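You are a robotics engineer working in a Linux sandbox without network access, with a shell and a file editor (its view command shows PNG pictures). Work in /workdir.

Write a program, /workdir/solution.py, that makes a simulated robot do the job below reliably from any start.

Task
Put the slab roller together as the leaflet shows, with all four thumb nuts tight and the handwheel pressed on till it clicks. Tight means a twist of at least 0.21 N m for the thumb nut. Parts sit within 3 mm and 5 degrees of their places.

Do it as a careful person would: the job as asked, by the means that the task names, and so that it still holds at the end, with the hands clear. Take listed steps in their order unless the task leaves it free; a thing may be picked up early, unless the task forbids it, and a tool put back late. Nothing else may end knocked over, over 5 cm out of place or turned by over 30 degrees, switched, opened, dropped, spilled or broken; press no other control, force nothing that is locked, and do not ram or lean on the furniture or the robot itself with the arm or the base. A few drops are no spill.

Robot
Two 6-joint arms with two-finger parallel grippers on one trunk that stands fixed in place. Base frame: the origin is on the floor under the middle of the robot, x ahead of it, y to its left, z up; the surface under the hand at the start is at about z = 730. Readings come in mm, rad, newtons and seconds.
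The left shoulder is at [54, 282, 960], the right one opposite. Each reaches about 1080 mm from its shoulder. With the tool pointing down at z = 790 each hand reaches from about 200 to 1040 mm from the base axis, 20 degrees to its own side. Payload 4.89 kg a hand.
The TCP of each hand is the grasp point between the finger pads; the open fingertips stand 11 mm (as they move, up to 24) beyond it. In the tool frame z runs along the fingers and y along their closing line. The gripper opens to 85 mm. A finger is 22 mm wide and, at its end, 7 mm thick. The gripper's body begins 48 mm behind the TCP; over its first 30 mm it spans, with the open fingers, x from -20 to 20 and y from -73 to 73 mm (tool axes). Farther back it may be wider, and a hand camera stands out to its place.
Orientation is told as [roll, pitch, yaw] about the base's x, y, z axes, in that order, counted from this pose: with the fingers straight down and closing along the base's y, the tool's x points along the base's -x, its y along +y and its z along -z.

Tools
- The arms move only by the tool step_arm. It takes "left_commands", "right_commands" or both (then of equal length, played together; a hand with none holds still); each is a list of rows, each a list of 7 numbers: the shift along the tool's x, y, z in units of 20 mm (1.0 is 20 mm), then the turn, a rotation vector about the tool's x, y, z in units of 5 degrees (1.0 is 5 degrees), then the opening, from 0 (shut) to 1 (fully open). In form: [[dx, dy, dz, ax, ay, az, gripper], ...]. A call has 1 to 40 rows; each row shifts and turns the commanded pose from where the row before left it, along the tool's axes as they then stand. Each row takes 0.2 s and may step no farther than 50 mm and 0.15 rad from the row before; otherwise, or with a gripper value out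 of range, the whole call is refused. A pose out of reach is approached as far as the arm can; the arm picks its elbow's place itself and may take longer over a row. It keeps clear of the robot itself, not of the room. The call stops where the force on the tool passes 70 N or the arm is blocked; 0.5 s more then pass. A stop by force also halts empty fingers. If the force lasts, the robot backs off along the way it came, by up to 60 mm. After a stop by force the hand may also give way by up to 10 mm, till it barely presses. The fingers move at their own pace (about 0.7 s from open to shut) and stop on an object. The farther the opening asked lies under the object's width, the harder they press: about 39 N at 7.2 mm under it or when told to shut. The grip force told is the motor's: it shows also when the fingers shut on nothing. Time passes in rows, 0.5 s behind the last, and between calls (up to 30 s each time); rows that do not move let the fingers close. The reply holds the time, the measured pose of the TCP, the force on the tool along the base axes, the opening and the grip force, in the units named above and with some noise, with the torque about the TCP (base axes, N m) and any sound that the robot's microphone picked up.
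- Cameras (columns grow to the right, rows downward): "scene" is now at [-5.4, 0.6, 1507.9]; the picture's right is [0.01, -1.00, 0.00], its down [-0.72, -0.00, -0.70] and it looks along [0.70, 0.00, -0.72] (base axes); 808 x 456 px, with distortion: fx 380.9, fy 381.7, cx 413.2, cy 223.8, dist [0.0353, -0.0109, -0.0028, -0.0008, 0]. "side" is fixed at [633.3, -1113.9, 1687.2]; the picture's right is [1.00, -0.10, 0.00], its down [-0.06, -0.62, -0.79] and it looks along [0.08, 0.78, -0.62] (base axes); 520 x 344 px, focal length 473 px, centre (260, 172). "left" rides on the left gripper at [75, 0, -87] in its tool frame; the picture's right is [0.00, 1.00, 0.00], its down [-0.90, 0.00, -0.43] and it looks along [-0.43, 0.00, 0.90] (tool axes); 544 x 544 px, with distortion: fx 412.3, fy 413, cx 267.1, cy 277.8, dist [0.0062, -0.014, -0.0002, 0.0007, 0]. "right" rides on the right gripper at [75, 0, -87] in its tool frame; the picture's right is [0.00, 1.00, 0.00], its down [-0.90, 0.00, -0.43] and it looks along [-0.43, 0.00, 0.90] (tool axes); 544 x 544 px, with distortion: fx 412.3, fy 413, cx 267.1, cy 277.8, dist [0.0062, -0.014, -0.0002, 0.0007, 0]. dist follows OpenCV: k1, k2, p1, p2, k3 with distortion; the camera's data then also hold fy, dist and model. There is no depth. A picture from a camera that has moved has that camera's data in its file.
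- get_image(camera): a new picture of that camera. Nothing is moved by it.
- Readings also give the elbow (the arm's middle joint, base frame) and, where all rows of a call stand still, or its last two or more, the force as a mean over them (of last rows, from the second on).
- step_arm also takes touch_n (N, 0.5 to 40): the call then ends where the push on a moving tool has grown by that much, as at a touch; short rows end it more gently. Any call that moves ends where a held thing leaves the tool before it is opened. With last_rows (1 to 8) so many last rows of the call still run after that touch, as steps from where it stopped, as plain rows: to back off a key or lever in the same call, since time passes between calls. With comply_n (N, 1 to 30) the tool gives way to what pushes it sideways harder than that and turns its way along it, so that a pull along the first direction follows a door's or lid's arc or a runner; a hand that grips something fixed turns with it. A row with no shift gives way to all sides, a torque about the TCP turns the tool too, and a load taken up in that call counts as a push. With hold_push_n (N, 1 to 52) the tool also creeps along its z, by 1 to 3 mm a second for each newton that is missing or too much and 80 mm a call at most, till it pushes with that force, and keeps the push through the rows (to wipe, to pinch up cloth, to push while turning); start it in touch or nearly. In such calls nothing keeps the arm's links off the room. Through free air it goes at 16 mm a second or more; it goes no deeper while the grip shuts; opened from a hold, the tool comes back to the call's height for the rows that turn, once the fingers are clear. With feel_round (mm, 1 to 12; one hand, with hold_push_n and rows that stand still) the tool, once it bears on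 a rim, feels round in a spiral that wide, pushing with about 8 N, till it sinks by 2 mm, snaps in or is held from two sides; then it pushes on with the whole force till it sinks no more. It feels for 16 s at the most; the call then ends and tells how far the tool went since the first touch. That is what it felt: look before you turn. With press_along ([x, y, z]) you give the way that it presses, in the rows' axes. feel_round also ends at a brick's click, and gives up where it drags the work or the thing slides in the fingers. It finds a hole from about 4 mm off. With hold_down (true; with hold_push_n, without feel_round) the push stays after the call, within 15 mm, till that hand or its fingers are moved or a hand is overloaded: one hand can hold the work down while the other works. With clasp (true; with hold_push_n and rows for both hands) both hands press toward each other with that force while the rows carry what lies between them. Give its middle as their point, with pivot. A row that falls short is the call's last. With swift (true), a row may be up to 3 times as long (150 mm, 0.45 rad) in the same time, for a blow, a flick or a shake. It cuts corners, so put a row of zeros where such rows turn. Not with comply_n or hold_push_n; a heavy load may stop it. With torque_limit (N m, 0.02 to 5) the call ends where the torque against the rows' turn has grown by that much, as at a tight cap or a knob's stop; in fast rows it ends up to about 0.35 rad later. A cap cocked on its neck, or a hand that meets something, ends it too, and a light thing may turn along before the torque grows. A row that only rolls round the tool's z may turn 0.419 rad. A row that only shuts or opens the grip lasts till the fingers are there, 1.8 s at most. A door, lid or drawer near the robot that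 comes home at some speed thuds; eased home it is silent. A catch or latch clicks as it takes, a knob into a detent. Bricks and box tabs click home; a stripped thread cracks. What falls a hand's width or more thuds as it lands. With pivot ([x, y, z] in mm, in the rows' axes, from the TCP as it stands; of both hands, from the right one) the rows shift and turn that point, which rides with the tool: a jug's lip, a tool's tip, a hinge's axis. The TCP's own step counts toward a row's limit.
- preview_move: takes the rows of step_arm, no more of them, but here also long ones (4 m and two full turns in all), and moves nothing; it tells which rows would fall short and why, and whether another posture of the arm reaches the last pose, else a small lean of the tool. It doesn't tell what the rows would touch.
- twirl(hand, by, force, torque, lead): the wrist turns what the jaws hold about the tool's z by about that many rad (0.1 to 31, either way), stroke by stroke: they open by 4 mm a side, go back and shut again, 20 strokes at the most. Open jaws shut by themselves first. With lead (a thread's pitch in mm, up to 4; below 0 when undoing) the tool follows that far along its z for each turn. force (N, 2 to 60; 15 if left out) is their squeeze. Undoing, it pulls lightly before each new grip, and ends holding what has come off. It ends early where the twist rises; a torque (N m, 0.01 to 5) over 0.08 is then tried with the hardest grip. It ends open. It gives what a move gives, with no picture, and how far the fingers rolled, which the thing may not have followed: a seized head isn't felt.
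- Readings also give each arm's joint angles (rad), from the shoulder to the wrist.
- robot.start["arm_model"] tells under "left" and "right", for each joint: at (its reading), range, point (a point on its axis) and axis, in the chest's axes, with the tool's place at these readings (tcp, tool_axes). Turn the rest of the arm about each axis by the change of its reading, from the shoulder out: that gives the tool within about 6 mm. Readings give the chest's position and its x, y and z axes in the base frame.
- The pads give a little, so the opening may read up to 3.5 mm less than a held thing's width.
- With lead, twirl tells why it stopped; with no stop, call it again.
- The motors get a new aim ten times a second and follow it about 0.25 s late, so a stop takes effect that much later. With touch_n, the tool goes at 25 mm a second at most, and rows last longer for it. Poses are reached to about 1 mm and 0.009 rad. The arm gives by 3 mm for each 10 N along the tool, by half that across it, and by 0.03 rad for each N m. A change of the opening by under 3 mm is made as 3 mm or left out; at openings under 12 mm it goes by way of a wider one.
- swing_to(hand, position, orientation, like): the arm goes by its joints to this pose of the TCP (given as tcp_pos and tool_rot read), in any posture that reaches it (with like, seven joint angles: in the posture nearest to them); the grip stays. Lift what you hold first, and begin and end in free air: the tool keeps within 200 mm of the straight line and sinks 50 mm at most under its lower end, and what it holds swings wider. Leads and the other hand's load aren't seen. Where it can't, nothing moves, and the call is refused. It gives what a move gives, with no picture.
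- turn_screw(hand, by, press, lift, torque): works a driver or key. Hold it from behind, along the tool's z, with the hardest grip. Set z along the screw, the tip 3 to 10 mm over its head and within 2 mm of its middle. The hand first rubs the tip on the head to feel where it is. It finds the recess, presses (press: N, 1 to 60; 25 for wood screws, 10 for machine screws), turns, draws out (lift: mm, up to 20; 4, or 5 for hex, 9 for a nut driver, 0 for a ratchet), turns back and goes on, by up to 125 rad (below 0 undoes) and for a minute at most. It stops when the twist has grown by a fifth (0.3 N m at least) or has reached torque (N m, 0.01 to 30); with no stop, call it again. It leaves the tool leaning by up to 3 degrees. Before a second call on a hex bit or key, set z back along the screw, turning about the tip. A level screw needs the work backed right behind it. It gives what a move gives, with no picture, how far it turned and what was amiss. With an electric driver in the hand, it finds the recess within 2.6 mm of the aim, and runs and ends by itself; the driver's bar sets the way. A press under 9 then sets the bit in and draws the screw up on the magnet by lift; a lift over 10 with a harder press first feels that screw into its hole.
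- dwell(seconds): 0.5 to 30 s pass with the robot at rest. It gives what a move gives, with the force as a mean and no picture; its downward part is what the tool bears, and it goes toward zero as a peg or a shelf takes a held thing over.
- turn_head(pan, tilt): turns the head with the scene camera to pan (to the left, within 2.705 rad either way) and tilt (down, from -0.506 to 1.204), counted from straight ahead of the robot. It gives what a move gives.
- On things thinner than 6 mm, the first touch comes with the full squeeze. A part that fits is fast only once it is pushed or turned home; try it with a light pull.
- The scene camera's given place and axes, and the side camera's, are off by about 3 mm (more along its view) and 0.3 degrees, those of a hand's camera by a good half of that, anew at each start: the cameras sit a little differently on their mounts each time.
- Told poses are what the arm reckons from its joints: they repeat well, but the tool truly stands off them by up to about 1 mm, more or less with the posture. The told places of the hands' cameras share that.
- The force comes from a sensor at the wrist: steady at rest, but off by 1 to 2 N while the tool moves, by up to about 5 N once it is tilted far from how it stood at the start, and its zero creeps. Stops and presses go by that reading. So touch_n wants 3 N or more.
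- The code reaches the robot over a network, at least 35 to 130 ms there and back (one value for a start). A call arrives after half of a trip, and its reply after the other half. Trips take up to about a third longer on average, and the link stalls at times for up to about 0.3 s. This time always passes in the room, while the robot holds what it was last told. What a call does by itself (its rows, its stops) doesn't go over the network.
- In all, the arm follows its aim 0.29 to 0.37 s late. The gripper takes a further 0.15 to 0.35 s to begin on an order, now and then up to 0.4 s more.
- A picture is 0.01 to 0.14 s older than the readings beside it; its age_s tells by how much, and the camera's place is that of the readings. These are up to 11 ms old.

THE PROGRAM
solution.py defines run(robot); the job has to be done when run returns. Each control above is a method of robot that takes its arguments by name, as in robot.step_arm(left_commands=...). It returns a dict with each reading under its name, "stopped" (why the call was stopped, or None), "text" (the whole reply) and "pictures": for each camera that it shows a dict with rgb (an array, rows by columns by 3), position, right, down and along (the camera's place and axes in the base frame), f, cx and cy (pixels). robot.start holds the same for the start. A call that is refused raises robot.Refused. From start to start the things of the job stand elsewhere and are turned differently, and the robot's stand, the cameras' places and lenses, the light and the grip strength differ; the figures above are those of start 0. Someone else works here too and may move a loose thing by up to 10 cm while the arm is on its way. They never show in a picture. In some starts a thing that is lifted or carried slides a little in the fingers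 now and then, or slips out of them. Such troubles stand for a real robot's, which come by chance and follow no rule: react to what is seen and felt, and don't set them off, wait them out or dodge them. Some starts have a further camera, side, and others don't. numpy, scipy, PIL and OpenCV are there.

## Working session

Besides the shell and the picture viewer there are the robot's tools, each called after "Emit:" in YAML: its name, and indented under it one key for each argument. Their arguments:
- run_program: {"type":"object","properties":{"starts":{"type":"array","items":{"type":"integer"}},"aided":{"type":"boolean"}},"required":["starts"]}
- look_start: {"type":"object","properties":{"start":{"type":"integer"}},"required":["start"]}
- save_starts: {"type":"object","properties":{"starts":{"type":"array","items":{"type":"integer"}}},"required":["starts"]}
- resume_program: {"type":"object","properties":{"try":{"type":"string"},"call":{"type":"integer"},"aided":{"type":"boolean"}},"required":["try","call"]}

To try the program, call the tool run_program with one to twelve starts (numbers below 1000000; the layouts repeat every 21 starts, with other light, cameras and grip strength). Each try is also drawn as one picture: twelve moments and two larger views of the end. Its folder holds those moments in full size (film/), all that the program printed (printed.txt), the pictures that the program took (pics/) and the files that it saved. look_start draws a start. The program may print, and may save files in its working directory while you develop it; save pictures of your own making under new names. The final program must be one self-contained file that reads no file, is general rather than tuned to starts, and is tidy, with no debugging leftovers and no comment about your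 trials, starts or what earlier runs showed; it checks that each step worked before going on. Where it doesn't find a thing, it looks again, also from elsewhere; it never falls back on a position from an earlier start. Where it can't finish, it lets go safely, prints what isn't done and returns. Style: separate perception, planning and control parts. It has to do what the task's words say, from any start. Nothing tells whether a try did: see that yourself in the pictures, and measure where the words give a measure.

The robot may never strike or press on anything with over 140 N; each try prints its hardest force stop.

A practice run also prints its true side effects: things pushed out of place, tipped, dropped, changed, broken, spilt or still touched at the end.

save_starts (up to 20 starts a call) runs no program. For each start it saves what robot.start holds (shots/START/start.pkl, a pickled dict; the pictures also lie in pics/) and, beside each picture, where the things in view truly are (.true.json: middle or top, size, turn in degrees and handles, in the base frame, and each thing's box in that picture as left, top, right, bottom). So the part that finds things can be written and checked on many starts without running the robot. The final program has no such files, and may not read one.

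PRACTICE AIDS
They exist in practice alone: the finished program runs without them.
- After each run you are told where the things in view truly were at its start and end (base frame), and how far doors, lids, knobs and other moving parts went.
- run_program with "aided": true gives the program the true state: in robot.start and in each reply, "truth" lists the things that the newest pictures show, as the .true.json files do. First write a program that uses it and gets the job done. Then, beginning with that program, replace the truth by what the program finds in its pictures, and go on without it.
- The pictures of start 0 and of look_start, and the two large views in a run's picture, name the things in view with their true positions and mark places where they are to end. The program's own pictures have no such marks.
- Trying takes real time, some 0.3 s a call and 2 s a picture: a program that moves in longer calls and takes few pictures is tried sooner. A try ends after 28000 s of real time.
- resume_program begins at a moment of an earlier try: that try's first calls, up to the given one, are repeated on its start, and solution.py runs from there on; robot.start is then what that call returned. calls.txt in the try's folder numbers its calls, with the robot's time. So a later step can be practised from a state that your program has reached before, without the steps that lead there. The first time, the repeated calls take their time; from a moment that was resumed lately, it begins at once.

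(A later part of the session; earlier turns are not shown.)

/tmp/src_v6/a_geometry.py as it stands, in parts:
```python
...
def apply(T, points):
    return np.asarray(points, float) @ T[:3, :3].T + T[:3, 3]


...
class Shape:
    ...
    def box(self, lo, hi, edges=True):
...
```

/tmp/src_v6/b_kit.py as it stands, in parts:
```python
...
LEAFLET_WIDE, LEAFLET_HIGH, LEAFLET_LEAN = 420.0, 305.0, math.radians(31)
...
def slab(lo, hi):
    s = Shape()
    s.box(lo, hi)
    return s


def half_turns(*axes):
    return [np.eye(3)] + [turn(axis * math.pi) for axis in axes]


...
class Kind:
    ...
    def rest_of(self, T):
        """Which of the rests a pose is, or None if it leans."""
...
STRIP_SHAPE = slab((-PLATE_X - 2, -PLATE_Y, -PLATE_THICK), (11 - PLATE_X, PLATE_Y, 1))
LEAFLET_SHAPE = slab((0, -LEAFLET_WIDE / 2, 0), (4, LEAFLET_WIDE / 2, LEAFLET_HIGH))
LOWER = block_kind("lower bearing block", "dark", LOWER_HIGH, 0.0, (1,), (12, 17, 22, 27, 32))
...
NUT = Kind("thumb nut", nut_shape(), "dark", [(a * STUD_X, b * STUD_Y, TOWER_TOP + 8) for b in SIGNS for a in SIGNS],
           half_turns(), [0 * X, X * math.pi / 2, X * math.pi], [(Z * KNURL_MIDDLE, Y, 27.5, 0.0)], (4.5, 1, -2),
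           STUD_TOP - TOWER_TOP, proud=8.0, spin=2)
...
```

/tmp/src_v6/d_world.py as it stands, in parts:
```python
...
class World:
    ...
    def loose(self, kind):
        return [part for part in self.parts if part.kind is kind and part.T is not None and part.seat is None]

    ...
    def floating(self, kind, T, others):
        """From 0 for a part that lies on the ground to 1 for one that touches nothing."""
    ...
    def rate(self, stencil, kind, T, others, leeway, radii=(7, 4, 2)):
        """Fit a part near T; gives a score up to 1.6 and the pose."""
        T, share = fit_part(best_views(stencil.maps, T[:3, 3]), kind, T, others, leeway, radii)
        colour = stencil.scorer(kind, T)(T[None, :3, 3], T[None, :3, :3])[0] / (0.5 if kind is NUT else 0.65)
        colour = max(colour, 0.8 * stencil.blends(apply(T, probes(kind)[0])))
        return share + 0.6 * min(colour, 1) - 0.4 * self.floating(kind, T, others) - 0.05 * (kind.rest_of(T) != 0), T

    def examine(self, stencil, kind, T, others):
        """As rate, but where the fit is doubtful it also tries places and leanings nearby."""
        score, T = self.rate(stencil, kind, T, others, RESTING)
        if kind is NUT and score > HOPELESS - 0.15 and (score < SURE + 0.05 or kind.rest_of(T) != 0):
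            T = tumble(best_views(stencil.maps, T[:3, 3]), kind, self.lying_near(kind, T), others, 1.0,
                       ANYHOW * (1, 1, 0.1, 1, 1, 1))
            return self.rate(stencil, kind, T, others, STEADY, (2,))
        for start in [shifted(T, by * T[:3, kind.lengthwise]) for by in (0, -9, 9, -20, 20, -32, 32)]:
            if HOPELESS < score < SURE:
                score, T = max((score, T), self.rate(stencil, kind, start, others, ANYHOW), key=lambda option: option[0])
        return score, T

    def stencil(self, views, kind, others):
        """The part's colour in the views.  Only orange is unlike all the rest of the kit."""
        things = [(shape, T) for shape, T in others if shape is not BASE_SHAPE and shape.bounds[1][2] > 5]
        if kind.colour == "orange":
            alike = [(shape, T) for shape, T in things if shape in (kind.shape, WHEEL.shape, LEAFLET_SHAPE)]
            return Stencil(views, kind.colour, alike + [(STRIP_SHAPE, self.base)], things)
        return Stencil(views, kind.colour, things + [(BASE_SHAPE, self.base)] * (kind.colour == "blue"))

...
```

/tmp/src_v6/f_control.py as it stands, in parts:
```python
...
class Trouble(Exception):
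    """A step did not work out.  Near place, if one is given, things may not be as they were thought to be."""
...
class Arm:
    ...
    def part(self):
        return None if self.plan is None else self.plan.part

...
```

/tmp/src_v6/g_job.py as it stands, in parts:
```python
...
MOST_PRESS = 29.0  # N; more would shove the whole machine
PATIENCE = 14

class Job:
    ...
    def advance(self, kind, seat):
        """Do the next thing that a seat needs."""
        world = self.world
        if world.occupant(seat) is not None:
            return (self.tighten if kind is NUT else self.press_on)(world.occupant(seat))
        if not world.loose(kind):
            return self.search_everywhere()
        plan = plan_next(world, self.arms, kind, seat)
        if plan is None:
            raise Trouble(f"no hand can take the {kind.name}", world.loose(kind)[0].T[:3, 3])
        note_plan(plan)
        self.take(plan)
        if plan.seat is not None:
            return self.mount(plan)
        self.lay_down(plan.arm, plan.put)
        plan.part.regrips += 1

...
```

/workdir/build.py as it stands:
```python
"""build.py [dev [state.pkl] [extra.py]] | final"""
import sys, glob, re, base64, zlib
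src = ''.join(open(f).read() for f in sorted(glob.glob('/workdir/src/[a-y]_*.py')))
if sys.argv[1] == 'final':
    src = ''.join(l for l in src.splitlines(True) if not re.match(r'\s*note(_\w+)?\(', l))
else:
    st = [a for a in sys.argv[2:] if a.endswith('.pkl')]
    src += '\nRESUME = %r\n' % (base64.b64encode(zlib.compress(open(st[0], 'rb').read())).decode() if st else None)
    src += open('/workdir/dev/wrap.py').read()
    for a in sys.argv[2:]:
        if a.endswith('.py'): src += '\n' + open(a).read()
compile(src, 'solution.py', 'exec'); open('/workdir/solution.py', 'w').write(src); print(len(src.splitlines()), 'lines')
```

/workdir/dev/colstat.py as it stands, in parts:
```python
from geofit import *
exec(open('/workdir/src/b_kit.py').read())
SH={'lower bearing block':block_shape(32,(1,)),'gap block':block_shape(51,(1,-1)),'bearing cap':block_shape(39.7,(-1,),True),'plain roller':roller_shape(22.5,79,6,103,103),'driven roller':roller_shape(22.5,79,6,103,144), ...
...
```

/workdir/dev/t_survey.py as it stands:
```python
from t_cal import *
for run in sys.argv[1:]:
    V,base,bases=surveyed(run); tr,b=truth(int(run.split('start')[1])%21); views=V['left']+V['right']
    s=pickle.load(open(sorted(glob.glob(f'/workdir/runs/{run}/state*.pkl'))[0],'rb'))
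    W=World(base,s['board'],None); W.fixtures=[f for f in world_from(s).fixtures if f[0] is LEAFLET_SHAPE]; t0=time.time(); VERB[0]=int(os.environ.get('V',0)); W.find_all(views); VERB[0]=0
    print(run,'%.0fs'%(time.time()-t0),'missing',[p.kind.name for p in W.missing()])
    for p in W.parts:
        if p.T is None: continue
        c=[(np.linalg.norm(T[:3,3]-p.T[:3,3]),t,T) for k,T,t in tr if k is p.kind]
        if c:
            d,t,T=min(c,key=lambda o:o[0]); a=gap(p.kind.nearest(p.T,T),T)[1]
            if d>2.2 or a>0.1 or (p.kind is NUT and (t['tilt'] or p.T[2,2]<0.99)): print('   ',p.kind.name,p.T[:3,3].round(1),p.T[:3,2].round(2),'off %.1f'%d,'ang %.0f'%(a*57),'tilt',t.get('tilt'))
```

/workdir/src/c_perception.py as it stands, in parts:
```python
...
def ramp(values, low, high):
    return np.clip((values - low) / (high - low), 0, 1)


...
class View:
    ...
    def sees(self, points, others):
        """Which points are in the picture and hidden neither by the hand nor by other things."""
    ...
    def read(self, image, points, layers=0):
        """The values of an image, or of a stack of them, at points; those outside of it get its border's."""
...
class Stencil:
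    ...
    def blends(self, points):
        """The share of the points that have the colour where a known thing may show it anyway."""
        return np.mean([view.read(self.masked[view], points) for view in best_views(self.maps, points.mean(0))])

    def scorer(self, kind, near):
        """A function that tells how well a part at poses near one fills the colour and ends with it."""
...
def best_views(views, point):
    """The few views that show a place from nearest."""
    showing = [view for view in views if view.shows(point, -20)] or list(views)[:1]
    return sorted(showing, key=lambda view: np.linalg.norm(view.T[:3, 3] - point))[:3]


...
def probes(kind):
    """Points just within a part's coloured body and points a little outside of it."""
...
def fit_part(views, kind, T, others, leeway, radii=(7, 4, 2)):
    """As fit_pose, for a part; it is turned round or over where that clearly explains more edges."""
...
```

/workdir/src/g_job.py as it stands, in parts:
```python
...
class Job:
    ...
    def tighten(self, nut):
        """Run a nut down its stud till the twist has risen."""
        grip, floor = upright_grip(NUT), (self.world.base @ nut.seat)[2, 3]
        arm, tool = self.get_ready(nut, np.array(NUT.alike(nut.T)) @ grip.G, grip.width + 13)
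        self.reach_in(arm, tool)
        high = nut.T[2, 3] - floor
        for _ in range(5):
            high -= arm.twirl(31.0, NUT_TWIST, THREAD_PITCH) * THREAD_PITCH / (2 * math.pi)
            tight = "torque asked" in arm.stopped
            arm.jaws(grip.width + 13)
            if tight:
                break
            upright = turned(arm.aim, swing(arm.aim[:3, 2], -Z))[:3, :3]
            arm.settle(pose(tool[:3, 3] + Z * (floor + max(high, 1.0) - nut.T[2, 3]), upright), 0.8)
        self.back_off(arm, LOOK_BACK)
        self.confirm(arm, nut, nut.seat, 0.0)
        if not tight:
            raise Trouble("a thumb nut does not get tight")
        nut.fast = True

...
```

```bash
cd /workdir && for r in 017_start52 017_start43 017_start54; do echo == $r; grep -n -B13 -A14 "fingers missed" runs/$r/log.txt | grep -v "review\|STATE" | sed 's/  */ /g; s/\[ /[/g; s/thumb nut/nut/' | cut -c1-170; done
```

```text
== 017_start52
364-PLAN nut REST right c17.6 g1.8 w27.5 take 3.6 l44 o14 put 11.3 l45 s2.5 from [844. -398. 738.] real 1268 cpu 109
365-#229 777.0 r [789.1 -370.1 806.5] e[0. -0.6 0.5] r[-0. 0.2 0.4] F[0.5 1.3 -0.3] o42.2/40 
366-#230 look right bias [-0.25 0.25 -0.07]
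367- close look nut 1.47 [-2.07 1.55 1.44 0.02 -0.72 -0. ]
368-#231 780.3 r [827.2 -367.1 816.3] e[0.5 0.3 -0.3] r[-0.2 -0.1 0.1] F[1.3 0.7 -0.5] o42.2/40 
369-#232 look right bias [-0.22 -0.23 -0.47]
370- close look nut 1.45 [0.18 0.47 0.39 -0.03 -0.93 -0. ]
371-#233 784.7 r [862.7 -362.6 782.2] e[0.2 -0.1 -0.3] r[0. -0.2 -0. ] F[0.4 0.8 -1.5] o42.2/40 
372-#234 785.6 r [862.6 -362.6 782.7] e[0.1 -0.1 0.2] r[0.1 -0.1 0. ] F[0.2 0.6 -1.2] o42.2/40 
373-#235 787.9 r [851.3 -384.7 758.1] e[0.1 -0.2 0.5] r[0. -0.1 0.1] F[0.3 0.6 -1.1] o42.2/40 {'touch_n': 6} 
374-#236 790.0 r [851.4 -384.5 758.1] e[0.2 0. 0.4] r[0. -0.1 0.1] F[0.8 0.7 -1. ] o0.0/0 
375-#237 791.5 r [851.4 -384.5 758.1] e[0.1 0. 0.3] r[0. -0.1 0.1] F[0.8 0.5 -0.9] o42.2/42 
376-#238 792.8 r [864.1 -359.5 785.7] e[0.1 -0.1 -0.7] r[0.1 -0.1 0.1] F[0.8 0.3 -0.6] o42.2/42 
377: TROUBLE the fingers missed the nut
378-#239 796.8 r [765.3 -397.4 988.3] e[0.8 0.3 0.9] r[-0. 0.1 0.2] F[1.1 0. -0.1] o42.2/42 
379-#240 798.3 r [764.9 -397.3 987.4] e[0.1 0.3 -0.2] r[0.1 0.1 -0.3] F[0.8 -0.2 0.1] o85.1/85 
380-#241 look right bias [-0.13 -0.15 -0.17]
381-#242 801.0 r [816.8 -473.1 987.4] e[-0.4 -0.1 0. ] r[0.1 0.2 -0. ] F[-0.6 0.7 0.3] o85.1/85 
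382-#243 look right bias [-0.03 -0.27 -0.38]
383- base 0.65 [-0.7 -0.86 -0.03 0. -0. 0.08]
387- find nut 0.63 1.5 [178.51 -328.11 -17.58]
388-PLAN nut REST right c18.1 g1.0 w27.5 take 0.1 l1 o14 put 16.2 l0 s0 from [837. -415. 738.] real 1325 cpu 128
389-#244 819.6 r [838.7 -415.2 829.2] e[0.5 -0.4 -0.4] r[-0. 0.1 0.1] F[-0.2 0.8 0.2] o85.1/85 
390-#245 821.7 r [838.1 -415.3 829.5] e[-0.2 -0.3 -0. ] r[-0.1 0.1 -0.1] F[0.4 0.6 0.1] o41.1/42 
391-#246 look right bias [-0.32 -0.14 -0.41]
== 017_start43
336- base 0.89 [0.23 0.04 0.36 -0. -0. 0. ]
337- at seat nut 0.0 0.94 0.9 [-0.35 0.3 0.63 0.12 0.31 -0.01]
339-PLAN nut seat right c1.0 g0.0 w27.5 take 0.1 l0 o14 put 0.0 l0 s0 from [860. -22. 738.] real 977 cpu 108
340-#213 597.9 r [859.7 -22.4 828. ] e[-0.6 -0.7 0.2] r[0. 0.2 0. ] F[0.3 0.8 1.1] o40.7/41 
341-#214 look right bias [0.22 0.08 -0.35]
342- close look nut 1.6 [-0.39 -0.12 0.45 0.02 0.06 -0. ]
343-#215 599.1 r [859.6 -22.1 794.5] e[-0.4 -0.2 -0.6] r[0. 0.1 0. ] F[0.1 1.1 0.4] o40.7/41 
344-#216 600.1 r [859.6 -22.1 794.6] e[-0.4 -0.2 -0.5] r[0.1 -0. 0. ] F[-0.2 0.6 0. ] o40.7/41 
345-#217 602.2 r [860.7 -22.2 760.8] e[0.5 -0.3 0.3] r[0. -0. 0.] F[0. 1.5 1.1] o40.7/41 {'touch_n': 6} 
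346-#218 603.7 r [860.7 -22.1 760.8] e[0.3 -0.1 0.2] r[0. -0. 0.] F[-0.1 1.5 1.2] o0.0/0 
347-#219 605.3 r [860.7 -22.2 760.8] e[0.2 -0.2 0.1] r[0. -0. 0.] F[0.1 1.3 1.3] o41.2/42 
348-#220 606.6 r [860.6 -22.1 801.1] e[0.1 -0. 0.4] r[0. -0. 0.] F[0.3 0.8 -0.8] o41.6/42 
349: TROUBLE the fingers missed the nut
350-#221 608.5 r [779.5 -21.3 986.4] e[-0.5 0.7 -0.9] r[-0. 0. 0.1] F[0.1 1.3 -0.2] o41.2/42 
351-#222 610.0 r [779.6 -21.2 986.7] e[-0.2 0.6 -0.3] r[-0. 0. -0.3] F[-0.1 0.7 0. ] o84.8/85 
352-#223 look right bias [0.03 -0.18 -0.06]
353-#224 612.7 r [832.2 -97.2 987.8] e[-0.4 0. 0.5] r[-0. 0. 0.1] F[-0.2 0.8 0.1] o84.8/85 
354-#225 look right bias [0.43 -0.4 -0.14]
355- base 0.83 [0.24 -0.18 0.53 -0. -0. 0.01]
359- find nut 0.56 1.55 [235.82 -171.26 -18.05]
360-PLAN nut seat right c1.1 g0.0 w27.5 take 0.1 l0 o14 put 0.1 l0 s0 from [894. -109. 738.] real 1004 cpu 115
361-#226 620.5 r [893.8 -109.5 828.8] e[-0.4 -0.6 1.1] r[-0.2 -0.1 -0.2] F[-0.2 0.2 0.2] o84.8/85 
362-#227 622.6 r [893.8 -109.5 828.3] e[-0.3 -0.4 0.3] r[-0.1 -0.1 -0.2] F[-0.3 0.3 1. ] o41.6/42 
363-#228 look right bias [0.22 -0.03 0.08]
--
462-PLAN nut REST right c2.5 g1.0 w27.5 take 0.3 l14 o14 put 0.4 l15 s0 from [824. -208. 740.] real 1746 cpu 134
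463-#302 1063.6 r [845. -196.2 833.7] e[0.5 0.6 0.1] r[0.1 0.1 0.1] F[1.5 0.1 -0.7] o38.8/40 
464-#303 look right bias [0.55 0. -0.33]
465- close look nut 1.51 [0.24 0.47 0.53 0.16 -0.63 -0.04]
466-#304 1066.0 r [788.8 -207.3 824.6] e[0.9 0.2 -0.2] r[-0.2 0.1 0.2] F[-1.1 0.6 0.6] o38.8/40 
467-#305 look right bias [-0.14 0.07 -0.36]
468- close look nut 1.46 [0.28 0.49 0. 0.38 -0.24 -0.17]
469-#306 1068.9 r [838.8 -200.3 802.3] e[1. 0.1 0.6] r[0.1 0.1 -0.1] F[0.6 -0.3 -0.4] o38.8/40 
470-#307 1069.9 r [837.7 -200.2 801. ] e[-0.1 0.2 -0.7] r[0.1 0.1 -0.1] F[0.9 0. -0.2] o38.8/40 
471-#308 1072.1 r [831.5 -203.8 768.2] e[0.8 0.5 0.2] r[0.1 0.1 -0.1] F[1.5 -0.4 -0.6] o38.8/40 {'touch_n': 6} 
472-#309 1073.4 r [832.3 -203.8 770.5] e[1.4 0.3 2.4] r[-0. -0.2 -0. ] F[2.8 -0.5 4.1] o0.0/0 
473-#310 1075.6 r [832.5 -203.9 770.5] e[1.2 0.1 1.7] r[-0. -0.3 -0. ] F[1.5 0.2 -0.3] o41.2/42 
474-#311 1077.0 r [839. -200.1 806.6] e[-0.6 -0.3 -1.7] r[-0. -0.2 -0. ] F[0.9 -0.4 -0.4] o41.2/42 
475: TROUBLE the fingers missed the nut
476-#312 1078.8 r [744.2 -207.6 986.4] e[-0.1 -0.6 -0.9] r[0.1 -0.1 0.4] F[-0.2 0.3 0. ] o41.2/42 
477-#313 1080.3 r [744.5 -207.3 986.4] e[0.2 -0.1 -0.6] r[0.1 0. 0.3] F[-0.6 0.1 -0.1] o85.3/85 
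478-#314 look right bias [-0.1 0.23 0.11]
479-#315 1083.2 r [796.1 -282.1 986.8] e[-0.8 0.1 -0.6] r[-0.1 0. 0.1] F[-0.3 1.3 0.4] o85.3/85 
480-#316 look right bias [0.22 -0.29 0.1 ]
481- base 0.75 [-0.05 -0.2 0.26 -0. -0. 0.14]
485-PLAN nut REST right c3.5 g1.0 w27.5 take 0.5 l17 o14 put 1.2 l30 s0 from [827. -191. 742.] real 1781 cpu 145
486-#317 1093.7 r [850.3 -173.7 833.4] e[-0.1 -0.5 0.1] r[0. 0. 0.1] F[1.1 -0.1 0.6] o85.3/85 
487-#318 1095.4 r [850.2 -173.5 832.8] e[-0.2 -0.2 -0.6] r[0.1 -0. 0.1] F[1.3 -0.3 0.2] o41.2/42 
488-#319 look right bias [0.24 -0.44 -0.23]
489- close look nut 1.4 [0.55 0.15 -1.36 1.28 0.27 -0.65]
== 017_start54
447-#295 1010.8 l [964.8 104.7 820.6] e[-1.7 -1.4 -1. ] r[-0.3 0.1 -0.3] F[0.3 0.1 -1.1] o29.4/30 
448-#296 1012.3 l [964.8 105. 820.5] e[-1.2 -0.6 -0.8] r[-0.2 0. -0.2] F[0.3 0.3 -1.3] o41.6/42 
449-#297 look left bias [-0.02 -0.05 -0.22]
450- close look nut 1.48 [-1.07 0.28 0.89 0.01 -0. -0. ]
451-#298 1013.8 l [978.6 96.8 793.6] e[-0.7 -0.7 -0.3] r[0.2 0.1 -0.3] F[0.4 0.1 -0.3] o41.6/42 
452-#299 1014.7 l [978.5 96.8 793.2] e[-0.8 -0.7 -0.7] r[0.2 0.1 0.2] F[-0.1 -0.1 -0.8] o41.6/42 
453-#300 1015.6 l [979.7 97.7 794.5] e[0. -0.1 0.2] r[-0.3 0.1 -0.2] F[0.1 0. -0.7] o41.6/42 
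454-#301 1016.5 l [979.8 98.1 793.7] e[0.4 0.5 -0.2] r[0.2 0.1 0.3] F[-0.3 0.4 -1.1] o41.6/42 
455-#302 1017.4 l [979.6 97.6 794. ] e[0.4 0.4 -0. ] r[-0. 0.1 -0. ] F[0. -0.2 -1. ] o41.6/42 
456-#303 1019.5 l [993.8 87. 763.8] e[0.1 -0.9 0.2] r[-0.1 0.1 -0.1] F[1. 0.4 -0.5] o41.6/42 {'touch_n': 6} 
457-#304 1020.9 l [993.7 87.3 763. ] e[-0.1 -0.3 -0.7] r[0.1 -0.2 0. ] F[0.3 0. -1. ] o0.0/0 stopped in row 1 (left hand): the held thing left the tool; the commanded pos
458-#305 1022.4 l [994. 87.5 763.2] e[0.3 0.2 0.2] r[-0. -0. -0.1] F[0.6 0.5 -0.6] o41.9/42 
459-#306 1023.7 l [976.7 97.8 797.1] e[-0.1 -0.3 -0.6] r[-0.1 -0.1 0.1] F[0.4 0.3 -1.2] o41.9/42 
460: TROUBLE the fingers missed the nut
461-#307 1026.0 l [855.9 81.7 950.5] e[0.4 0.5 -0.5] r[-0.2 0.1 -0.1] F[-0.1 -0.1 -1.3] o41.9/42 
462-#308 1027.9 l [855.3 81.3 950.9] e[-0.3 -0. 0. ] r[-0.1 0.1 -0.2] F[-0.3 -0.3 -0.7] o84.8/85 
463-#309 look left bias [-0.52 -0.04 0.06]
464-#310 1030.4 l [930.4 210.3 951.6] e[0.1 -0.5 0.5] r[-0.1 -0.3 -0.1] F[-0.1 -0.1 -1. ] o84.8/85 
465-#311 look left bias [-0.17 0.43 -0.63]
466- base 0.79 [0.25 0.2 0.36 -0. -0. 0.03]
468- find nut 0.59 1.54 [226.69 84.02 -17.52]
469-PLAN nut REST left c5.1 g1.0 w27.5 take 1.7 l30 o14 put 1.4 l30 s0 from [1036. 97. 738.] real 1669 cpu 83
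470-#312 1035.0 l [994.9 121. 822.6] e[-0.2 0.3 0.5] r[0.3 0.4 -0.2] F[0.3 0.2 -0.4] o84.8/85 
471-#313 1037.1 l [994.7 121.1 821.9] e[-0.3 0.3 -0.4] r[0.2 0.1 0. ] F[0. 0.3 -1. ] o41.3/42 
472-#314 look left bias [-0.27 -0.05 0.22]
473- close look nut 1.53 [-0.89 0.14 0.7 0.07 0.01 0. ]
474-#315 1038.5 l [1008.1 112.6 793.1] e[-0.3 0.1 -1.1] r[0.2 0.3 -0.1] F[0.1 0.3 -0.9] o41.3/42 
```

```bash
cd /workdir && python - <<'EOF'
p='src/b_kit.py'; s=open(p).read()
s=s.replace('''def half_turns(*axes):''','''def leaflet_shape():
    """A tent of card: its face, and the space under it."""
    s = slab((0, -LEAFLET_WIDE / 2, 0), (4, LEAFLET_WIDE / 2, LEAFLET_HIGH))
    s.box((8, 6 - LEAFLET_WIDE / 2, 0), (140, LEAFLET_WIDE / 2 - 6, LEAFLET_HIGH - 80), edges=False)
    return s


def half_turns(*axes):''')
s=s.replace("LEAFLET_SHAPE = slab((0, -LEAFLET_WIDE / 2, 0), (4, LEAFLET_WIDE / 2, LEAFLET_HIGH))","LEAFLET_SHAPE = leaflet_shape()")
open(p,'w').write(s)
p='src/d_world.py'; s=open(p).read()
old=s[s.index('        T, share = fit_part(best_views(stencil.maps, T[:3, 3]), kind, T, others, leeway, radii)'):s.index('    def examine(')]
new='''        views = best_views(stencil.maps, T[:3, 3])
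        T, share = fit_part(views, kind, T, others, leeway, radii)
        inner = apply(T, probes(kind)[0])
        colour = stencil.scorer(kind, T)(T[None, :3, 3], T[None, :3, :3])[0] / (0.5 if kind is NUT else 0.65)
        colour = min(max(colour, 0.8 * stencil.blends(inner)), 1)
        hidden = ramp(max(view.sees(inner, others).mean() for view in views), 0.35, 0.1)
        return share + 0.6 * colour - 0.4 * (self.floating(kind, T, others) + hidden) - 0.05 * (kind.rest_of(T) != 0), T

'''
s=s.replace(old,new); open(p,'w').write(s)
p='src/g_job.py'; s=open(p).read()
old='''            raise Trouble(f"no hand can take the {kind.name}", world.loose(kind)[0].T[:3, 3])
'''
new='''            for part in world.loose(kind):
                self.doubts.append(part.T[:3, 3])
                part.T = None
            raise Trouble(f"no hand can take the {kind.name}")
'''
assert old in s
s=s.replace(old,new).replace("PATIENCE = 14","PATIENCE = 20"); open(p,'w').write(s)
EOF
cd dev; cat t_cal.py; (time V=1 python t_survey.py 017_start52) 2>&1 | grep -v "find [a-su-z]"
```

```text
from crops import *
def survey_views(run):
    V={'left':[],'right':[]}; L={k:Lens() for k in V}
    for n in looks(run)[:6]:
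        v,W,d=recall(run,n); v.lens=L[d['side']]; V[d['side']].append(v)
    for k in V: V[k][0].learn_cast()
    return V,W
def surveyed(run):
    V,W=survey_views(run); bases=[]
    for k in V: bases.append(calibrate(V[k],bases[0] if bases else W.base))
    base=levelled(np.mean(bases,0))
    for k,B in zip(V,bases): V[k][0].lens.offset=(base-B)[:3,3]
    return V,base,bases
if __name__=='__main__':
  VERB[0]=1
  for run in sys.argv[1:]:
    t0=time.time(); V,base,bases=surveyed(run); tr,b=truth(int(run.split('start')[1])%21)
    for k,B in zip(V,bases):
        m=V[k][0].lens.mount
        print('  ',k,(B[:3,3]-b).round(1),(turn_of(B[:3,:3])*57.3).round(2),'mount',m[:3,3].round(1),(turn_of(m[:3,:3])*57.3).round(2),'%.1fs'%(time.time()-t0))
find thumb nut 0.74 1.56 [ 152.   -146.76   -6.02]
find thumb nut 0.77 1.46 [ 186.17 -311.4   -17.3 ]
find thumb nut 0.65 1.21 [165.24  92.62 -14.29]
find thumb nut 0.77 1.52 [  59.13 -293.91   -5.93]
find thumb nut 0.31 0.4 [-237.13  -59.62  -18.  ]
017_start52 13s missing []
    thumb nut [822.9   6.3 741.4] [ 0.77 -0.01  0.64] off 1.5 ang 1 tilt 51
    thumb nut [ 844.3 -397.7  738.4] [-0.01  0.   -1.  ] off 128.9 ang 178 tilt 0

real	0m24.508s
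user	0m27.069s
sys	0m0.409s
```

```bash
cd /workdir && for r in runs/013_* runs/014_* runs/017_*; do awk -v r=$r '/^PLAN/{n++; k=$2" "$3} /left the tool/{print r, "lift",n,k,$1,$2,$3,$4,$5,$6} END{}' $r/log.txt; done; cd dev; (time python t_survey.py $(ls ../runs | grep "^01[3-7]" | grep -v "start20$\|start57")) > /tmp/surv.txt 2>&1 &
sleep 560; cat /tmp/surv.txt
```

```text
runs/013_start31 lift 1 lower bearing #24 54.1 r [473.7 36.4 803.6]
runs/013_start31 lift 9 bearing cap #145 307.9 r [548.1 180.2 816.5]
runs/013_start32 lift 2 lower bearing #62 152.7 r [778. 172.9 911.1]
runs/013_start32 lift 4 lower bearing #102 303.7 r [753.2 126.3 978.7]
runs/014_start26 lift 1 lower bearing #24 63.9 r [597.6 73.4 808.4]
runs/017_start39 lift 4 gap block #94 238.3 l [598.9 225.5 955.9]
runs/017_start40 lift 7 bearing cap #144 325.2 l [498.2 280.8 852.9]
runs/017_start54 lift 14 thumb nut #304 1020.9 l [993.7 87.3 763.
013_start21 14s missing []
    thumb nut [ 928.9 -342.   743.4] [ 1.   -0.01 -0.02] off 137.0 ang 91 tilt 0
    thumb nut [922.8  18.8 742. ] [ 0.83 -0.12  0.54] off 0.3 ang 7 tilt 57
013_start31 13s missing ['thumb nut']
    thumb nut [ 844.2 -398.2  738.4] [-0.    0.01 -1.  ] off 128.9 ang 178 tilt 0
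013_start32 12s missing []
    thumb nut [ 924.4 -304.3  743.5] [ 0.79 -0.61 -0.02] off 1.0 ang 37 tilt 90
    thumb nut [ 812.6 -243.7  749.8] [ 0. -0.  1.] off 73.1 ang 0 tilt 0
013_start33 8s missing []
    thumb nut [1004.2 -249.7  739.4] [ 0. -0.  1.] off 80.5 ang 0 tilt 0
013_start35 16s missing []
    plain roller [ 460.  -246.8  766. ] [-0. -0.  1.] off 2.2 ang 0 tilt 90
    driven roller [ 534.8 -240.2  765.5] [-0.03  0.03  1.  ] off 6.5 ang 2 tilt 90
    thumb nut [ 780.5 -189.4  742.2] [1.   0.01 0.01] off 2.2 ang 1 tilt 90
    thumb nut [801.3   5.1 737.4] [-0. -0.  1.] off 2.4 ang 0 tilt 0
    thumb nut [ 776.6 -276.6  740.6] [0.77 0.06 0.63] off 3.4 ang 4 tilt 49
    thumb nut [ 673.8 -301.9  749.4] [ 0.   -0.01  1.  ] off 104.0 ang 49 tilt 49
    feed roller [463.2 385.3 756.8] [-0.    0.01  1.  ] off 2.6 ang 1 tilt 90
    feed roller [525.  385.7 756.6] [0.   0.01 1.  ] off 2.3 ang 0 tilt 90
    guard bar [ 602.  -255.8  746.7] [ 0. -0.  1.] off 2.5 ang 0 tilt 0
013_start36 11s missing []
    thumb nut [ 829.4 -366.4  742.9] [ 0.87  0.48 -0.03] off 0.6 ang 29 tilt 90
    thumb nut [ 749.6 -360.   749.6] [-0. -0.  1.] off 79.9 ang 90 tilt 90
014_start23 10s missing []
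    thumb nut [ 715.9 -356.1  749.3] [-0. -0.  1.] off 91.5 ang 0 tilt 0
    thumb nut [ 823.6 -319.5  739.2] [ 0.41 -0.06  0.91] off 1.7 ang 4 tilt 25
014_start24 7s missing []
    thumb nut [ 730.  -331.8  750.9] [-0.  0.  1.] off 73.1 ang 0 tilt 0
014_start25 6s missing []
    thumb nut [ 732.5 -452.2  749.9] [-0. -0.  1.] off 51.7 ang 0 tilt 0
014_start26 6s missing []
    thumb nut [ 912.9 -358.   737.4] [ 0. -0.  1.] off 172.4 ang 0 tilt 0
014_start27 7s missing []
    thumb nut [ 884.7 -356.9  749.6] [-0. -0.  1.] off 60.2 ang 0 tilt 0
015_start28 8s missing []
    thumb nut [ 804.7 -295.8  750.3] [0. 0. 1.] off 67.2 ang 0 tilt 0
    feed roller [700.7 385.4 757.5] [ 0.04 -0.02  1.  ] off 3.1 ang 1 tilt 90
015_start29 8s missing []
    thumb nut [ 804.5 -408.3  749.8] [ 0. -0.  1.] off 61.8 ang 0 tilt 0
015_start30 5s missing []
    thumb nut [ 691.6 -217.   749.6] [0. 0. 1.] off 108.9 ang 0 tilt 0
015_start34 10s missing []
    thumb nut [ 723.6 -362.5  750.1] [-0. -0.  1.] off 124.1 ang 26 tilt 26
    thumb nut [ 824.1 -289.3  740.6] [ 0.44 -0.04  0.9 ] off 0.9 ang 2 tilt 26
    feed roller [697.6 224.  761.5] [-0.45  0.02 -0.89] off 14.7 ang 3 tilt 90
    feed roller [637.6 237.6 757.6] [0.13 0.03 0.99] off 2.7 ang 2 tilt 90
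015_start37 9s missing []
    thumb nut [ 900.2 -323.   736.9] [ 0. -0.  1.] off 75.4 ang 24 tilt 24
    thumb nut [ 874.6 -251.1  739.9] [ 0.4  -0.05  0.92] off 1.0 ang 3 tilt 24
015_start38 6s missing []
    thumb nut [ 707.7 -321.4  749.5] [ 0. -0.  1.] off 65.5 ang 0 tilt 0
    feed roller [701.1 287.5 753. ] [-0.   -0.01  1.  ] off 2.3 ang 0 tilt 90
016_start102 8s missing []
    thumb nut [ 831.8 -289.4  749.9] [-0. -0.  1.] off 82.1 ang 0 tilt 0
016_start103 13s missing []
    thumb nut [ 781.4 -268.   742.3] [ 1.    0.09 -0.02] off 89.9 ang 91 tilt 0
016_start106 11s missing []
    thumb nut [ 823.4 -206.7  741. ] [0.44 0.06 0.9 ] off 67.0 ang 26 tilt 0
    thumb nut [ 823.  -114.8  740.9] [ 0.41 -0.01  0.91] off 1.0 ang 1 tilt 24
016_start115 12s missing []
    thumb nut [824.7   5.8 740.7] [ 0.77 -0.02  0.64] off 2.3 ang 1 tilt 51
    thumb nut [ 845.5 -399.   737.6] [ 0.01  0.02 -1.  ] off 130.3 ang 178 tilt 0
016_start117 8s missing []
    thumb nut [1004.2 -250.9  736.4] [ 0. -0.  1.] off 81.7 ang 0 tilt 0
    guard bar [ 799.4 -255.7  745.6] [0. 0. 1.] off 2.6 ang 0 tilt 0
016_start120 14s missing []
    thumb nut [ 829.7 -366.6  743.6] [ 0.88  0.48 -0.01] off 1.2 ang 28 tilt 90
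    thumb nut [ 749.7 -360.3  750.4] [ 0. -0.  1.] off 79.8 ang 89 tilt 90
017_start39 8s missing []
    thumb nut [ 831.3 -289.8  749.2] [ 0. -0.  1.] off 82.6 ang 0 tilt 0
017_start40 13s missing []
    thumb nut [ 779.8 -268.2  742.9] [ 0.99  0.1  -0.01] off 88.3 ang 90 tilt 0
017_start43 13s missing []
    thumb nut [ 823.9 -115.4  739.5] [ 0.41 -0.01  0.91] off 1.6 ang 1 tilt 24
    thumb nut [ 824.1 -207.3  739.5] [0.44 0.04 0.9 ] off 67.4 ang 26 tilt 0
017_start52 12s missing []
    thumb nut [822.9   6.3 741.4] [ 0.77 -0.01  0.64] off 1.5 ang 1 tilt 51
    thumb nut [ 844.3 -397.7  738.4] [-0.01  0.   -1.  ] off 128.9 ang 178 tilt 0
017_start54 8s missing []
    thumb nut [1005.3 -250.4  738.1] [ 0. -0.  1.] off 81.3 ang 0 tilt 0

real	9m19.627s
user	10m23.357s
sys	0m2.757s
```

```bash
cd /workdir && cp -r src /tmp/src_v7 && python build.py dev && python -c "import ast;ast.parse(open('solution.py').read())"
```

```text
2341 lines
```

Emit:
run_program:
  starts: [52,57,49,50,51,55]

```text
start 52: the program ran to its end; ended at 1678 s after 507 calls; force stops 0; side effects: none; picture: runs/021_start52/film.png
truly, at the start (base frame, mm): lower bearing block middle [474.0, 36.0, 758.0], turned -34.0 degrees; lower bearing block middle [683.0, 73.0, 758.0], turned -90.0 degrees; gap block middle [469.0, -86.0, 767.0], turned -27.0 degrees; gap block middle [613.0, 141.0, 767.0], turned -88.0 degrees; bearing cap middle [548.0, 179.0, 767.0], turned -90.0 degrees; bearing cap middle [760.0, 256.0, 767.0], turned -159.0 degrees; plain roller middle [509.0, -347.0, 764.0], turned -180.0 degrees; driven roller middle [584.0, -367.0, 764.0], turned -180.0 degrees; feed roller middle [514.0, 287.0, 755.0], turned -180.0 degrees; feed roller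 middle [576.0, 287.0, 755.0], turned -180.0 degrees; feed roller middle [638.0, 287.0, 755.0], turned -180.0 degrees; feed roller middle [700.0, 287.0, 755.0], turned -180.0 degrees; guard bar middle [650.0, -355.0, 748.0], turned -90.0 degrees; thumb nut middle [823.0, 6.0, 742.0], turned 74.0 degrees; thumb nut middle [717.0, -381.0, 750.0], turned 75.0 degrees; thumb nut middle [810.0, -234.0, 750.0], turned -32.0 degrees
truly, at the end (base frame, mm): lower bearing block middle [658.0, -178.0, 772.0], turned 90.0 degrees; lower bearing block middle [658.0, 6.0, 772.0], turned 90.0 degrees; gap block middle [658.0, -178.0, 813.0], turned -90.0 degrees; gap block middle [659.0, 5.0, 813.0], turned -90.0 degrees; bearing cap middle [658.0, -178.0, 864.0], turned -90.0 degrees; bearing cap middle [658.0, 6.0, 864.0], turned -90.0 degrees; plain roller middle [659.0, -86.0, 787.0], turned 180.0 degrees; driven roller middle [658.0, -106.0, 838.0], turned 0.0 degrees; feed roller middle [713.0, -86.0, 796.0], turned -180.0 degrees; feed roller middle [602.0, -87.0, 796.0], turned 0.0 degrees; feed roller middle [558.0, -86.0, 796.0], turned -180.0 degrees; feed roller middle [759.0, -87.0, 796.0], turned -180.0 degrees; guard bar middle [658.0, -87.0, 885.0], turned -90.0 degrees; thumb nut middle [694.0, 6.0, 887.0], turned 35.0 degrees; thumb nut middle [694.0, -178.0, 887.0], turned 81.0 degrees; thumb nut middle [622.0, -178.0, 887.0], turned -124.0 degrees
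Trying again: the gap block has left the fingers
Trying again: the thumb nut is not where it was
Trying again: no hand can take the thumb nut
Done: the slab roller is together.

start 57: the program ran to its end; ended at 1473 s after 460 calls; force stops 0; side effects: none; picture: runs/021_start57/film.png
truly, at the start (base frame, mm): lower bearing block middle [548.0, 73.0, 758.0], turned -90.0 degrees; lower bearing block middle [479.0, -87.0, 758.0], turned 157.0 degrees; gap block middle [548.0, 126.0, 767.0], turned -90.0 degrees; gap block middle [683.0, 126.0, 767.0], turned -90.0 degrees; bearing cap middle [612.0, 168.0, 767.0], turned -99.0 degrees; bearing cap middle [775.0, 315.0, 767.0], turned 41.0 degrees; plain roller middle [509.0, -347.0, 764.0], turned 180.0 degrees; driven roller middle [584.0, -367.0, 764.0], turned 180.0 degrees; feed roller middle [514.0, 287.0, 755.0], turned 180.0 degrees; feed roller middle [576.0, 287.0, 755.0], turned 180.0 degrees; feed roller middle [638.0, 287.0, 755.0], turned 180.0 degrees; feed roller middle [700.0, 287.0, 755.0], turned 180.0 degrees; guard bar middle [650.0, -355.0, 748.0], turned -90.0 degrees; thumb nut middle [802.0, -260.0, 750.0], turned 132.0 degrees; thumb nut middle [829.0, -366.0, 743.0], turned -61.0 degrees; thumb nut middle [839.0, -124.0, 738.0], turned -85.0 degrees
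truly, at the end (base frame, mm): lower bearing block middle [659.0, 5.0, 772.0], turned -90.0 degrees; lower bearing block middle [659.0, -179.0, 772.0], turned -90.0 degrees; gap block middle [658.0, -179.0, 813.0], turned 90.0 degrees; gap block middle [658.0, 6.0, 813.0], turned -90.0 degrees; bearing cap middle [659.0, -179.0, 864.0], turned -90.0 degrees; bearing cap middle [657.0, 5.0, 864.0], turned 90.0 degrees; plain roller middle [658.0, -86.0, 787.0], turned 0.0 degrees; driven roller middle [658.0, -107.0, 838.0], turned -180.0 degrees; feed roller middle [603.0, -86.0, 796.0], turned 0.0 degrees; feed roller middle [713.0, -86.0, 796.0], turned 180.0 degrees; feed roller middle [558.0, -87.0, 796.0], turned 180.0 degrees; feed roller middle [759.0, -88.0, 796.0], turned 180.0 degrees; guard bar middle [658.0, -87.0, 885.0], turned -90.0 degrees; thumb nut middle [694.0, -179.0, 887.0], turned 79.0 degrees; thumb nut middle [694.0, 5.0, 887.0], turned -37.0 degrees; thumb nut middle [622.0, 5.0, 887.0], turned 31.0 degrees
Trying again: the fingers missed the thumb nut
Done: the slab roller is together.

start 49: the program ran to its end; ended at 1411 s after 428 calls; force stops 0; side effects: none; picture: runs/021_start49/film.png
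truly, at the start (base frame, mm): lower bearing block middle [548.0, 173.0, 758.0], turned -90.0 degrees; lower bearing block middle [683.0, 173.0, 758.0], turned -90.0 degrees; gap block middle [548.0, 226.0, 767.0], turned -90.0 degrees; gap block middle [683.0, 226.0, 767.0], turned -90.0 degrees; bearing cap middle [548.0, 279.0, 767.0], turned -90.0 degrees; bearing cap middle [683.0, 279.0, 767.0], turned -90.0 degrees; plain roller middle [509.0, -247.0, 764.0], turned 180.0 degrees; driven roller middle [584.0, -267.0, 764.0], turned 180.0 degrees; feed roller middle [514.0, 387.0, 755.0], turned 180.0 degrees; feed roller middle [576.0, 387.0, 755.0], turned 180.0 degrees; feed roller middle [638.0, 387.0, 755.0], turned 180.0 degrees; feed roller middle [700.0, 387.0, 755.0], turned 180.0 degrees; guard bar middle [650.0, -255.0, 748.0], turned -90.0 degrees; thumb nut middle [839.0, -189.0, 738.0], turned -24.0 degrees; thumb nut middle [738.0, -287.0, 750.0], turned 61.0 degrees; thumb nut middle [849.0, -91.0, 738.0], turned 9.0 degrees
truly, at the end (base frame, mm): lower bearing block middle [659.0, -79.0, 772.0], turned -90.0 degrees; lower bearing block middle [659.0, 105.0, 772.0], turned 90.0 degrees; gap block middle [658.0, -79.0, 813.0], turned -90.0 degrees; gap block middle [658.0, 105.0, 813.0], turned -90.0 degrees; bearing cap middle [658.0, -78.0, 864.0], turned -90.0 degrees; bearing cap middle [659.0, 105.0, 864.0], turned -90.0 degrees; plain roller middle [659.0, 13.0, 787.0], turned -180.0 degrees; driven roller middle [659.0, -7.0, 838.0], turned 180.0 degrees; feed roller middle [602.0, 12.0, 796.0], turned 0.0 degrees; feed roller middle [714.0, 13.0, 796.0], turned -180.0 degrees; feed roller middle [559.0, 12.0, 796.0], turned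 180.0 degrees; feed roller middle [757.0, 14.0, 796.0], turned 180.0 degrees; guard bar middle [659.0, 13.0, 885.0], turned -90.0 degrees; thumb nut middle [694.0, -79.0, 887.0], turned -46.0 degrees; thumb nut middle [622.0, -79.0, 887.0], turned -25.0 degrees; thumb nut middle [622.0, 105.0, 887.0], turned -44.0 degrees
Done: the slab roller is together.

start 50: the program ran to its end; ended at 1453 s after 440 calls; force stops 0; side effects: none; picture: runs/021_start50/film.png
truly, at the start (base frame, mm): lower bearing block middle [571.0, -22.0, 758.0], turned 21.0 degrees; lower bearing block middle [783.0, 23.0, 758.0], turned -90.0 degrees; gap block middle [648.0, 76.0, 767.0], turned -90.0 degrees; gap block middle [783.0, 76.0, 767.0], turned -90.0 degrees; bearing cap middle [613.0, 123.0, 767.0], turned -77.0 degrees; bearing cap middle [783.0, 129.0, 767.0], turned -90.0 degrees; plain roller middle [609.0, -397.0, 764.0], turned -180.0 degrees; driven roller middle [684.0, -417.0, 764.0], turned -180.0 degrees; feed roller middle [614.0, 237.0, 755.0], turned -180.0 degrees; feed roller middle [676.0, 237.0, 755.0], turned -180.0 degrees; feed roller middle [738.0, 237.0, 755.0], turned -180.0 degrees; feed roller middle [800.0, 237.0, 755.0], turned -180.0 degrees; guard bar middle [750.0, -405.0, 748.0], turned -90.0 degrees; thumb nut middle [959.0, -320.0, 738.0], turned -86.0 degrees; thumb nut middle [865.0, -421.0, 750.0], turned 67.0 degrees; thumb nut middle [955.0, -267.0, 738.0], turned 86.0 degrees
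truly, at the end (base frame, mm): lower bearing block middle [758.0, -45.0, 772.0], turned 91.0 degrees; lower bearing block middle [758.0, -229.0, 772.0], turned 90.0 degrees; gap block middle [758.0, -229.0, 813.0], turned -90.0 degrees; gap block middle [758.0, -44.0, 813.0], turned -90.0 degrees; bearing cap middle [758.0, -229.0, 864.0], turned -90.0 degrees; bearing cap middle [758.0, -44.0, 864.0], turned -90.0 degrees; plain roller middle [758.0, -137.0, 787.0], turned 180.0 degrees; driven roller middle [759.0, -156.0, 838.0], turned 180.0 degrees; feed roller middle [703.0, -137.0, 796.0], turned 0.0 degrees; feed roller middle [814.0, -136.0, 796.0], turned 0.0 degrees; feed roller middle [658.0, -137.0, 796.0], turned -180.0 degrees; feed roller middle [858.0, -137.0, 796.0], turned -180.0 degrees; guard bar middle [758.0, -137.0, 885.0], turned -90.0 degrees; thumb nut middle [722.0, -44.0, 887.0], turned -91.0 degrees; thumb nut middle [794.0, -228.0, 887.0], turned 22.0 degrees; thumb nut middle [794.0, -44.0, 887.0], turned 37.0 degrees
Trying again: the lower bearing block cannot be taken that way
Trying again: the guard bar has left the fingers
Done: the slab roller is together.

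start 51: the program ran to its end; ended at 1451 s after 424 calls; force stops 0; side effects: none; picture: runs/021_start51/film.png
truly, at the start (base frame, mm): lower bearing block middle [604.0, 195.0, 758.0], turned 3.0 degrees; lower bearing block middle [683.0, 173.0, 758.0], turned -90.0 degrees; gap block middle [471.0, -39.0, 767.0], turned -145.0 degrees; gap block middle [779.0, 403.0, 767.0], turned -40.0 degrees; bearing cap middle [517.0, 248.0, 767.0], turned -14.0 degrees; bearing cap middle [683.0, 279.0, 767.0], turned -90.0 degrees; plain roller middle [509.0, -247.0, 764.0], turned 180.0 degrees; driven roller middle [584.0, -267.0, 764.0], turned 180.0 degrees; feed roller middle [514.0, 387.0, 755.0], turned 180.0 degrees; feed roller middle [576.0, 387.0, 755.0], turned 180.0 degrees; feed roller middle [638.0, 387.0, 755.0], turned 180.0 degrees; feed roller middle [700.0, 387.0, 755.0], turned 180.0 degrees; guard bar middle [650.0, -255.0, 748.0], turned -90.0 degrees; thumb nut middle [785.0, -161.0, 750.0], turned -147.0 degrees; thumb nut middle [836.0, -249.0, 738.0], turned -178.0 degrees; thumb nut middle [843.0, -143.0, 738.0], turned 132.0 degrees
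truly, at the end (base frame, mm): lower bearing block middle [658.0, -78.0, 772.0], turned 90.0 degrees; lower bearing block middle [658.0, 105.0, 772.0], turned 90.0 degrees; gap block middle [658.0, -79.0, 813.0], turned 90.0 degrees; gap block middle [659.0, 105.0, 813.0], turned -90.0 degrees; bearing cap middle [658.0, -79.0, 864.0], turned 90.0 degrees; bearing cap middle [658.0, 105.0, 864.0], turned -90.0 degrees; plain roller middle [658.0, 14.0, 787.0], turned 0.0 degrees; driven roller middle [658.0, -7.0, 838.0], turned 0.0 degrees; feed roller middle [603.0, 13.0, 796.0], turned 0.0 degrees; feed roller middle [715.0, 13.0, 796.0], turned -180.0 degrees; feed roller middle [558.0, 13.0, 796.0], turned 180.0 degrees; feed roller middle [759.0, 13.0, 796.0], turned 180.0 degrees; guard bar middle [658.0, 14.0, 885.0], turned -90.0 degrees; thumb nut middle [694.0, -79.0, 887.0], turned 178.0 degrees; thumb nut middle [622.0, 105.0, 887.0], turned 140.0 degrees; thumb nut middle [694.0, 105.0, 887.0], turned 103.0 degrees
Trying again: the gap block has left the fingers
Done: the slab roller is together.

start 55: the program ran to its end; ended at 1426 s after 431 calls; force stops 0; side effects: none; picture: runs/021_start55/film.png
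truly, at the start (base frame, mm): lower bearing block middle [473.0, -22.0, 758.0], turned -9.0 degrees; lower bearing block middle [683.0, 23.0, 758.0], turned -90.0 degrees; gap block middle [534.0, 63.0, 767.0], turned 84.0 degrees; gap block middle [764.0, 228.0, 767.0], turned -170.0 degrees; bearing cap middle [548.0, 129.0, 767.0], turned -90.0 degrees; bearing cap middle [680.0, 101.0, 767.0], turned 148.0 degrees; plain roller middle [509.0, -397.0, 764.0], turned 180.0 degrees; driven roller middle [584.0, -417.0, 764.0], turned 180.0 degrees; feed roller middle [514.0, 237.0, 755.0], turned 180.0 degrees; feed roller middle [576.0, 237.0, 755.0], turned 180.0 degrees; feed roller middle [638.0, 237.0, 755.0], turned 180.0 degrees; feed roller middle [700.0, 237.0, 755.0], turned 180.0 degrees; guard bar middle [650.0, -405.0, 748.0], turned -90.0 degrees; thumb nut middle [824.0, -290.0, 741.0], turned -36.0 degrees; thumb nut middle [855.0, -418.0, 738.0], turned 139.0 degrees; thumb nut middle [860.0, -199.0, 738.0], turned -43.0 degrees
truly, at the end (base frame, mm): lower bearing block middle [658.0, -229.0, 772.0], turned -90.0 degrees; lower bearing block middle [658.0, -44.0, 772.0], turned -90.0 degrees; gap block middle [659.0, -229.0, 813.0], turned 90.0 degrees; gap block middle [659.0, -45.0, 813.0], turned -90.0 degrees; bearing cap middle [659.0, -229.0, 864.0], turned 90.0 degrees; bearing cap middle [658.0, -45.0, 864.0], turned 90.0 degrees; plain roller middle [659.0, -138.0, 787.0], turned 180.0 degrees; driven roller middle [659.0, -157.0, 838.0], turned 180.0 degrees; feed roller middle [603.0, -137.0, 796.0], turned 0.0 degrees; feed roller middle [714.0, -137.0, 796.0], turned -180.0 degrees; feed roller middle [558.0, -136.0, 796.0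], turned -180.0 degrees; feed roller middle [759.0, -136.0, 796.0], turned -180.0 degrees; guard bar middle [658.0, -137.0, 885.0], turned -90.0 degrees; thumb nut middle [694.0, -45.0, 887.0], turned -55.0 degrees; thumb nut middle [622.0, -45.0, 887.0], turned 125.0 degrees; thumb nut middle [694.0, -229.0, 887.0], turned -73.0 degrees
Done: the slab roller is together.
```

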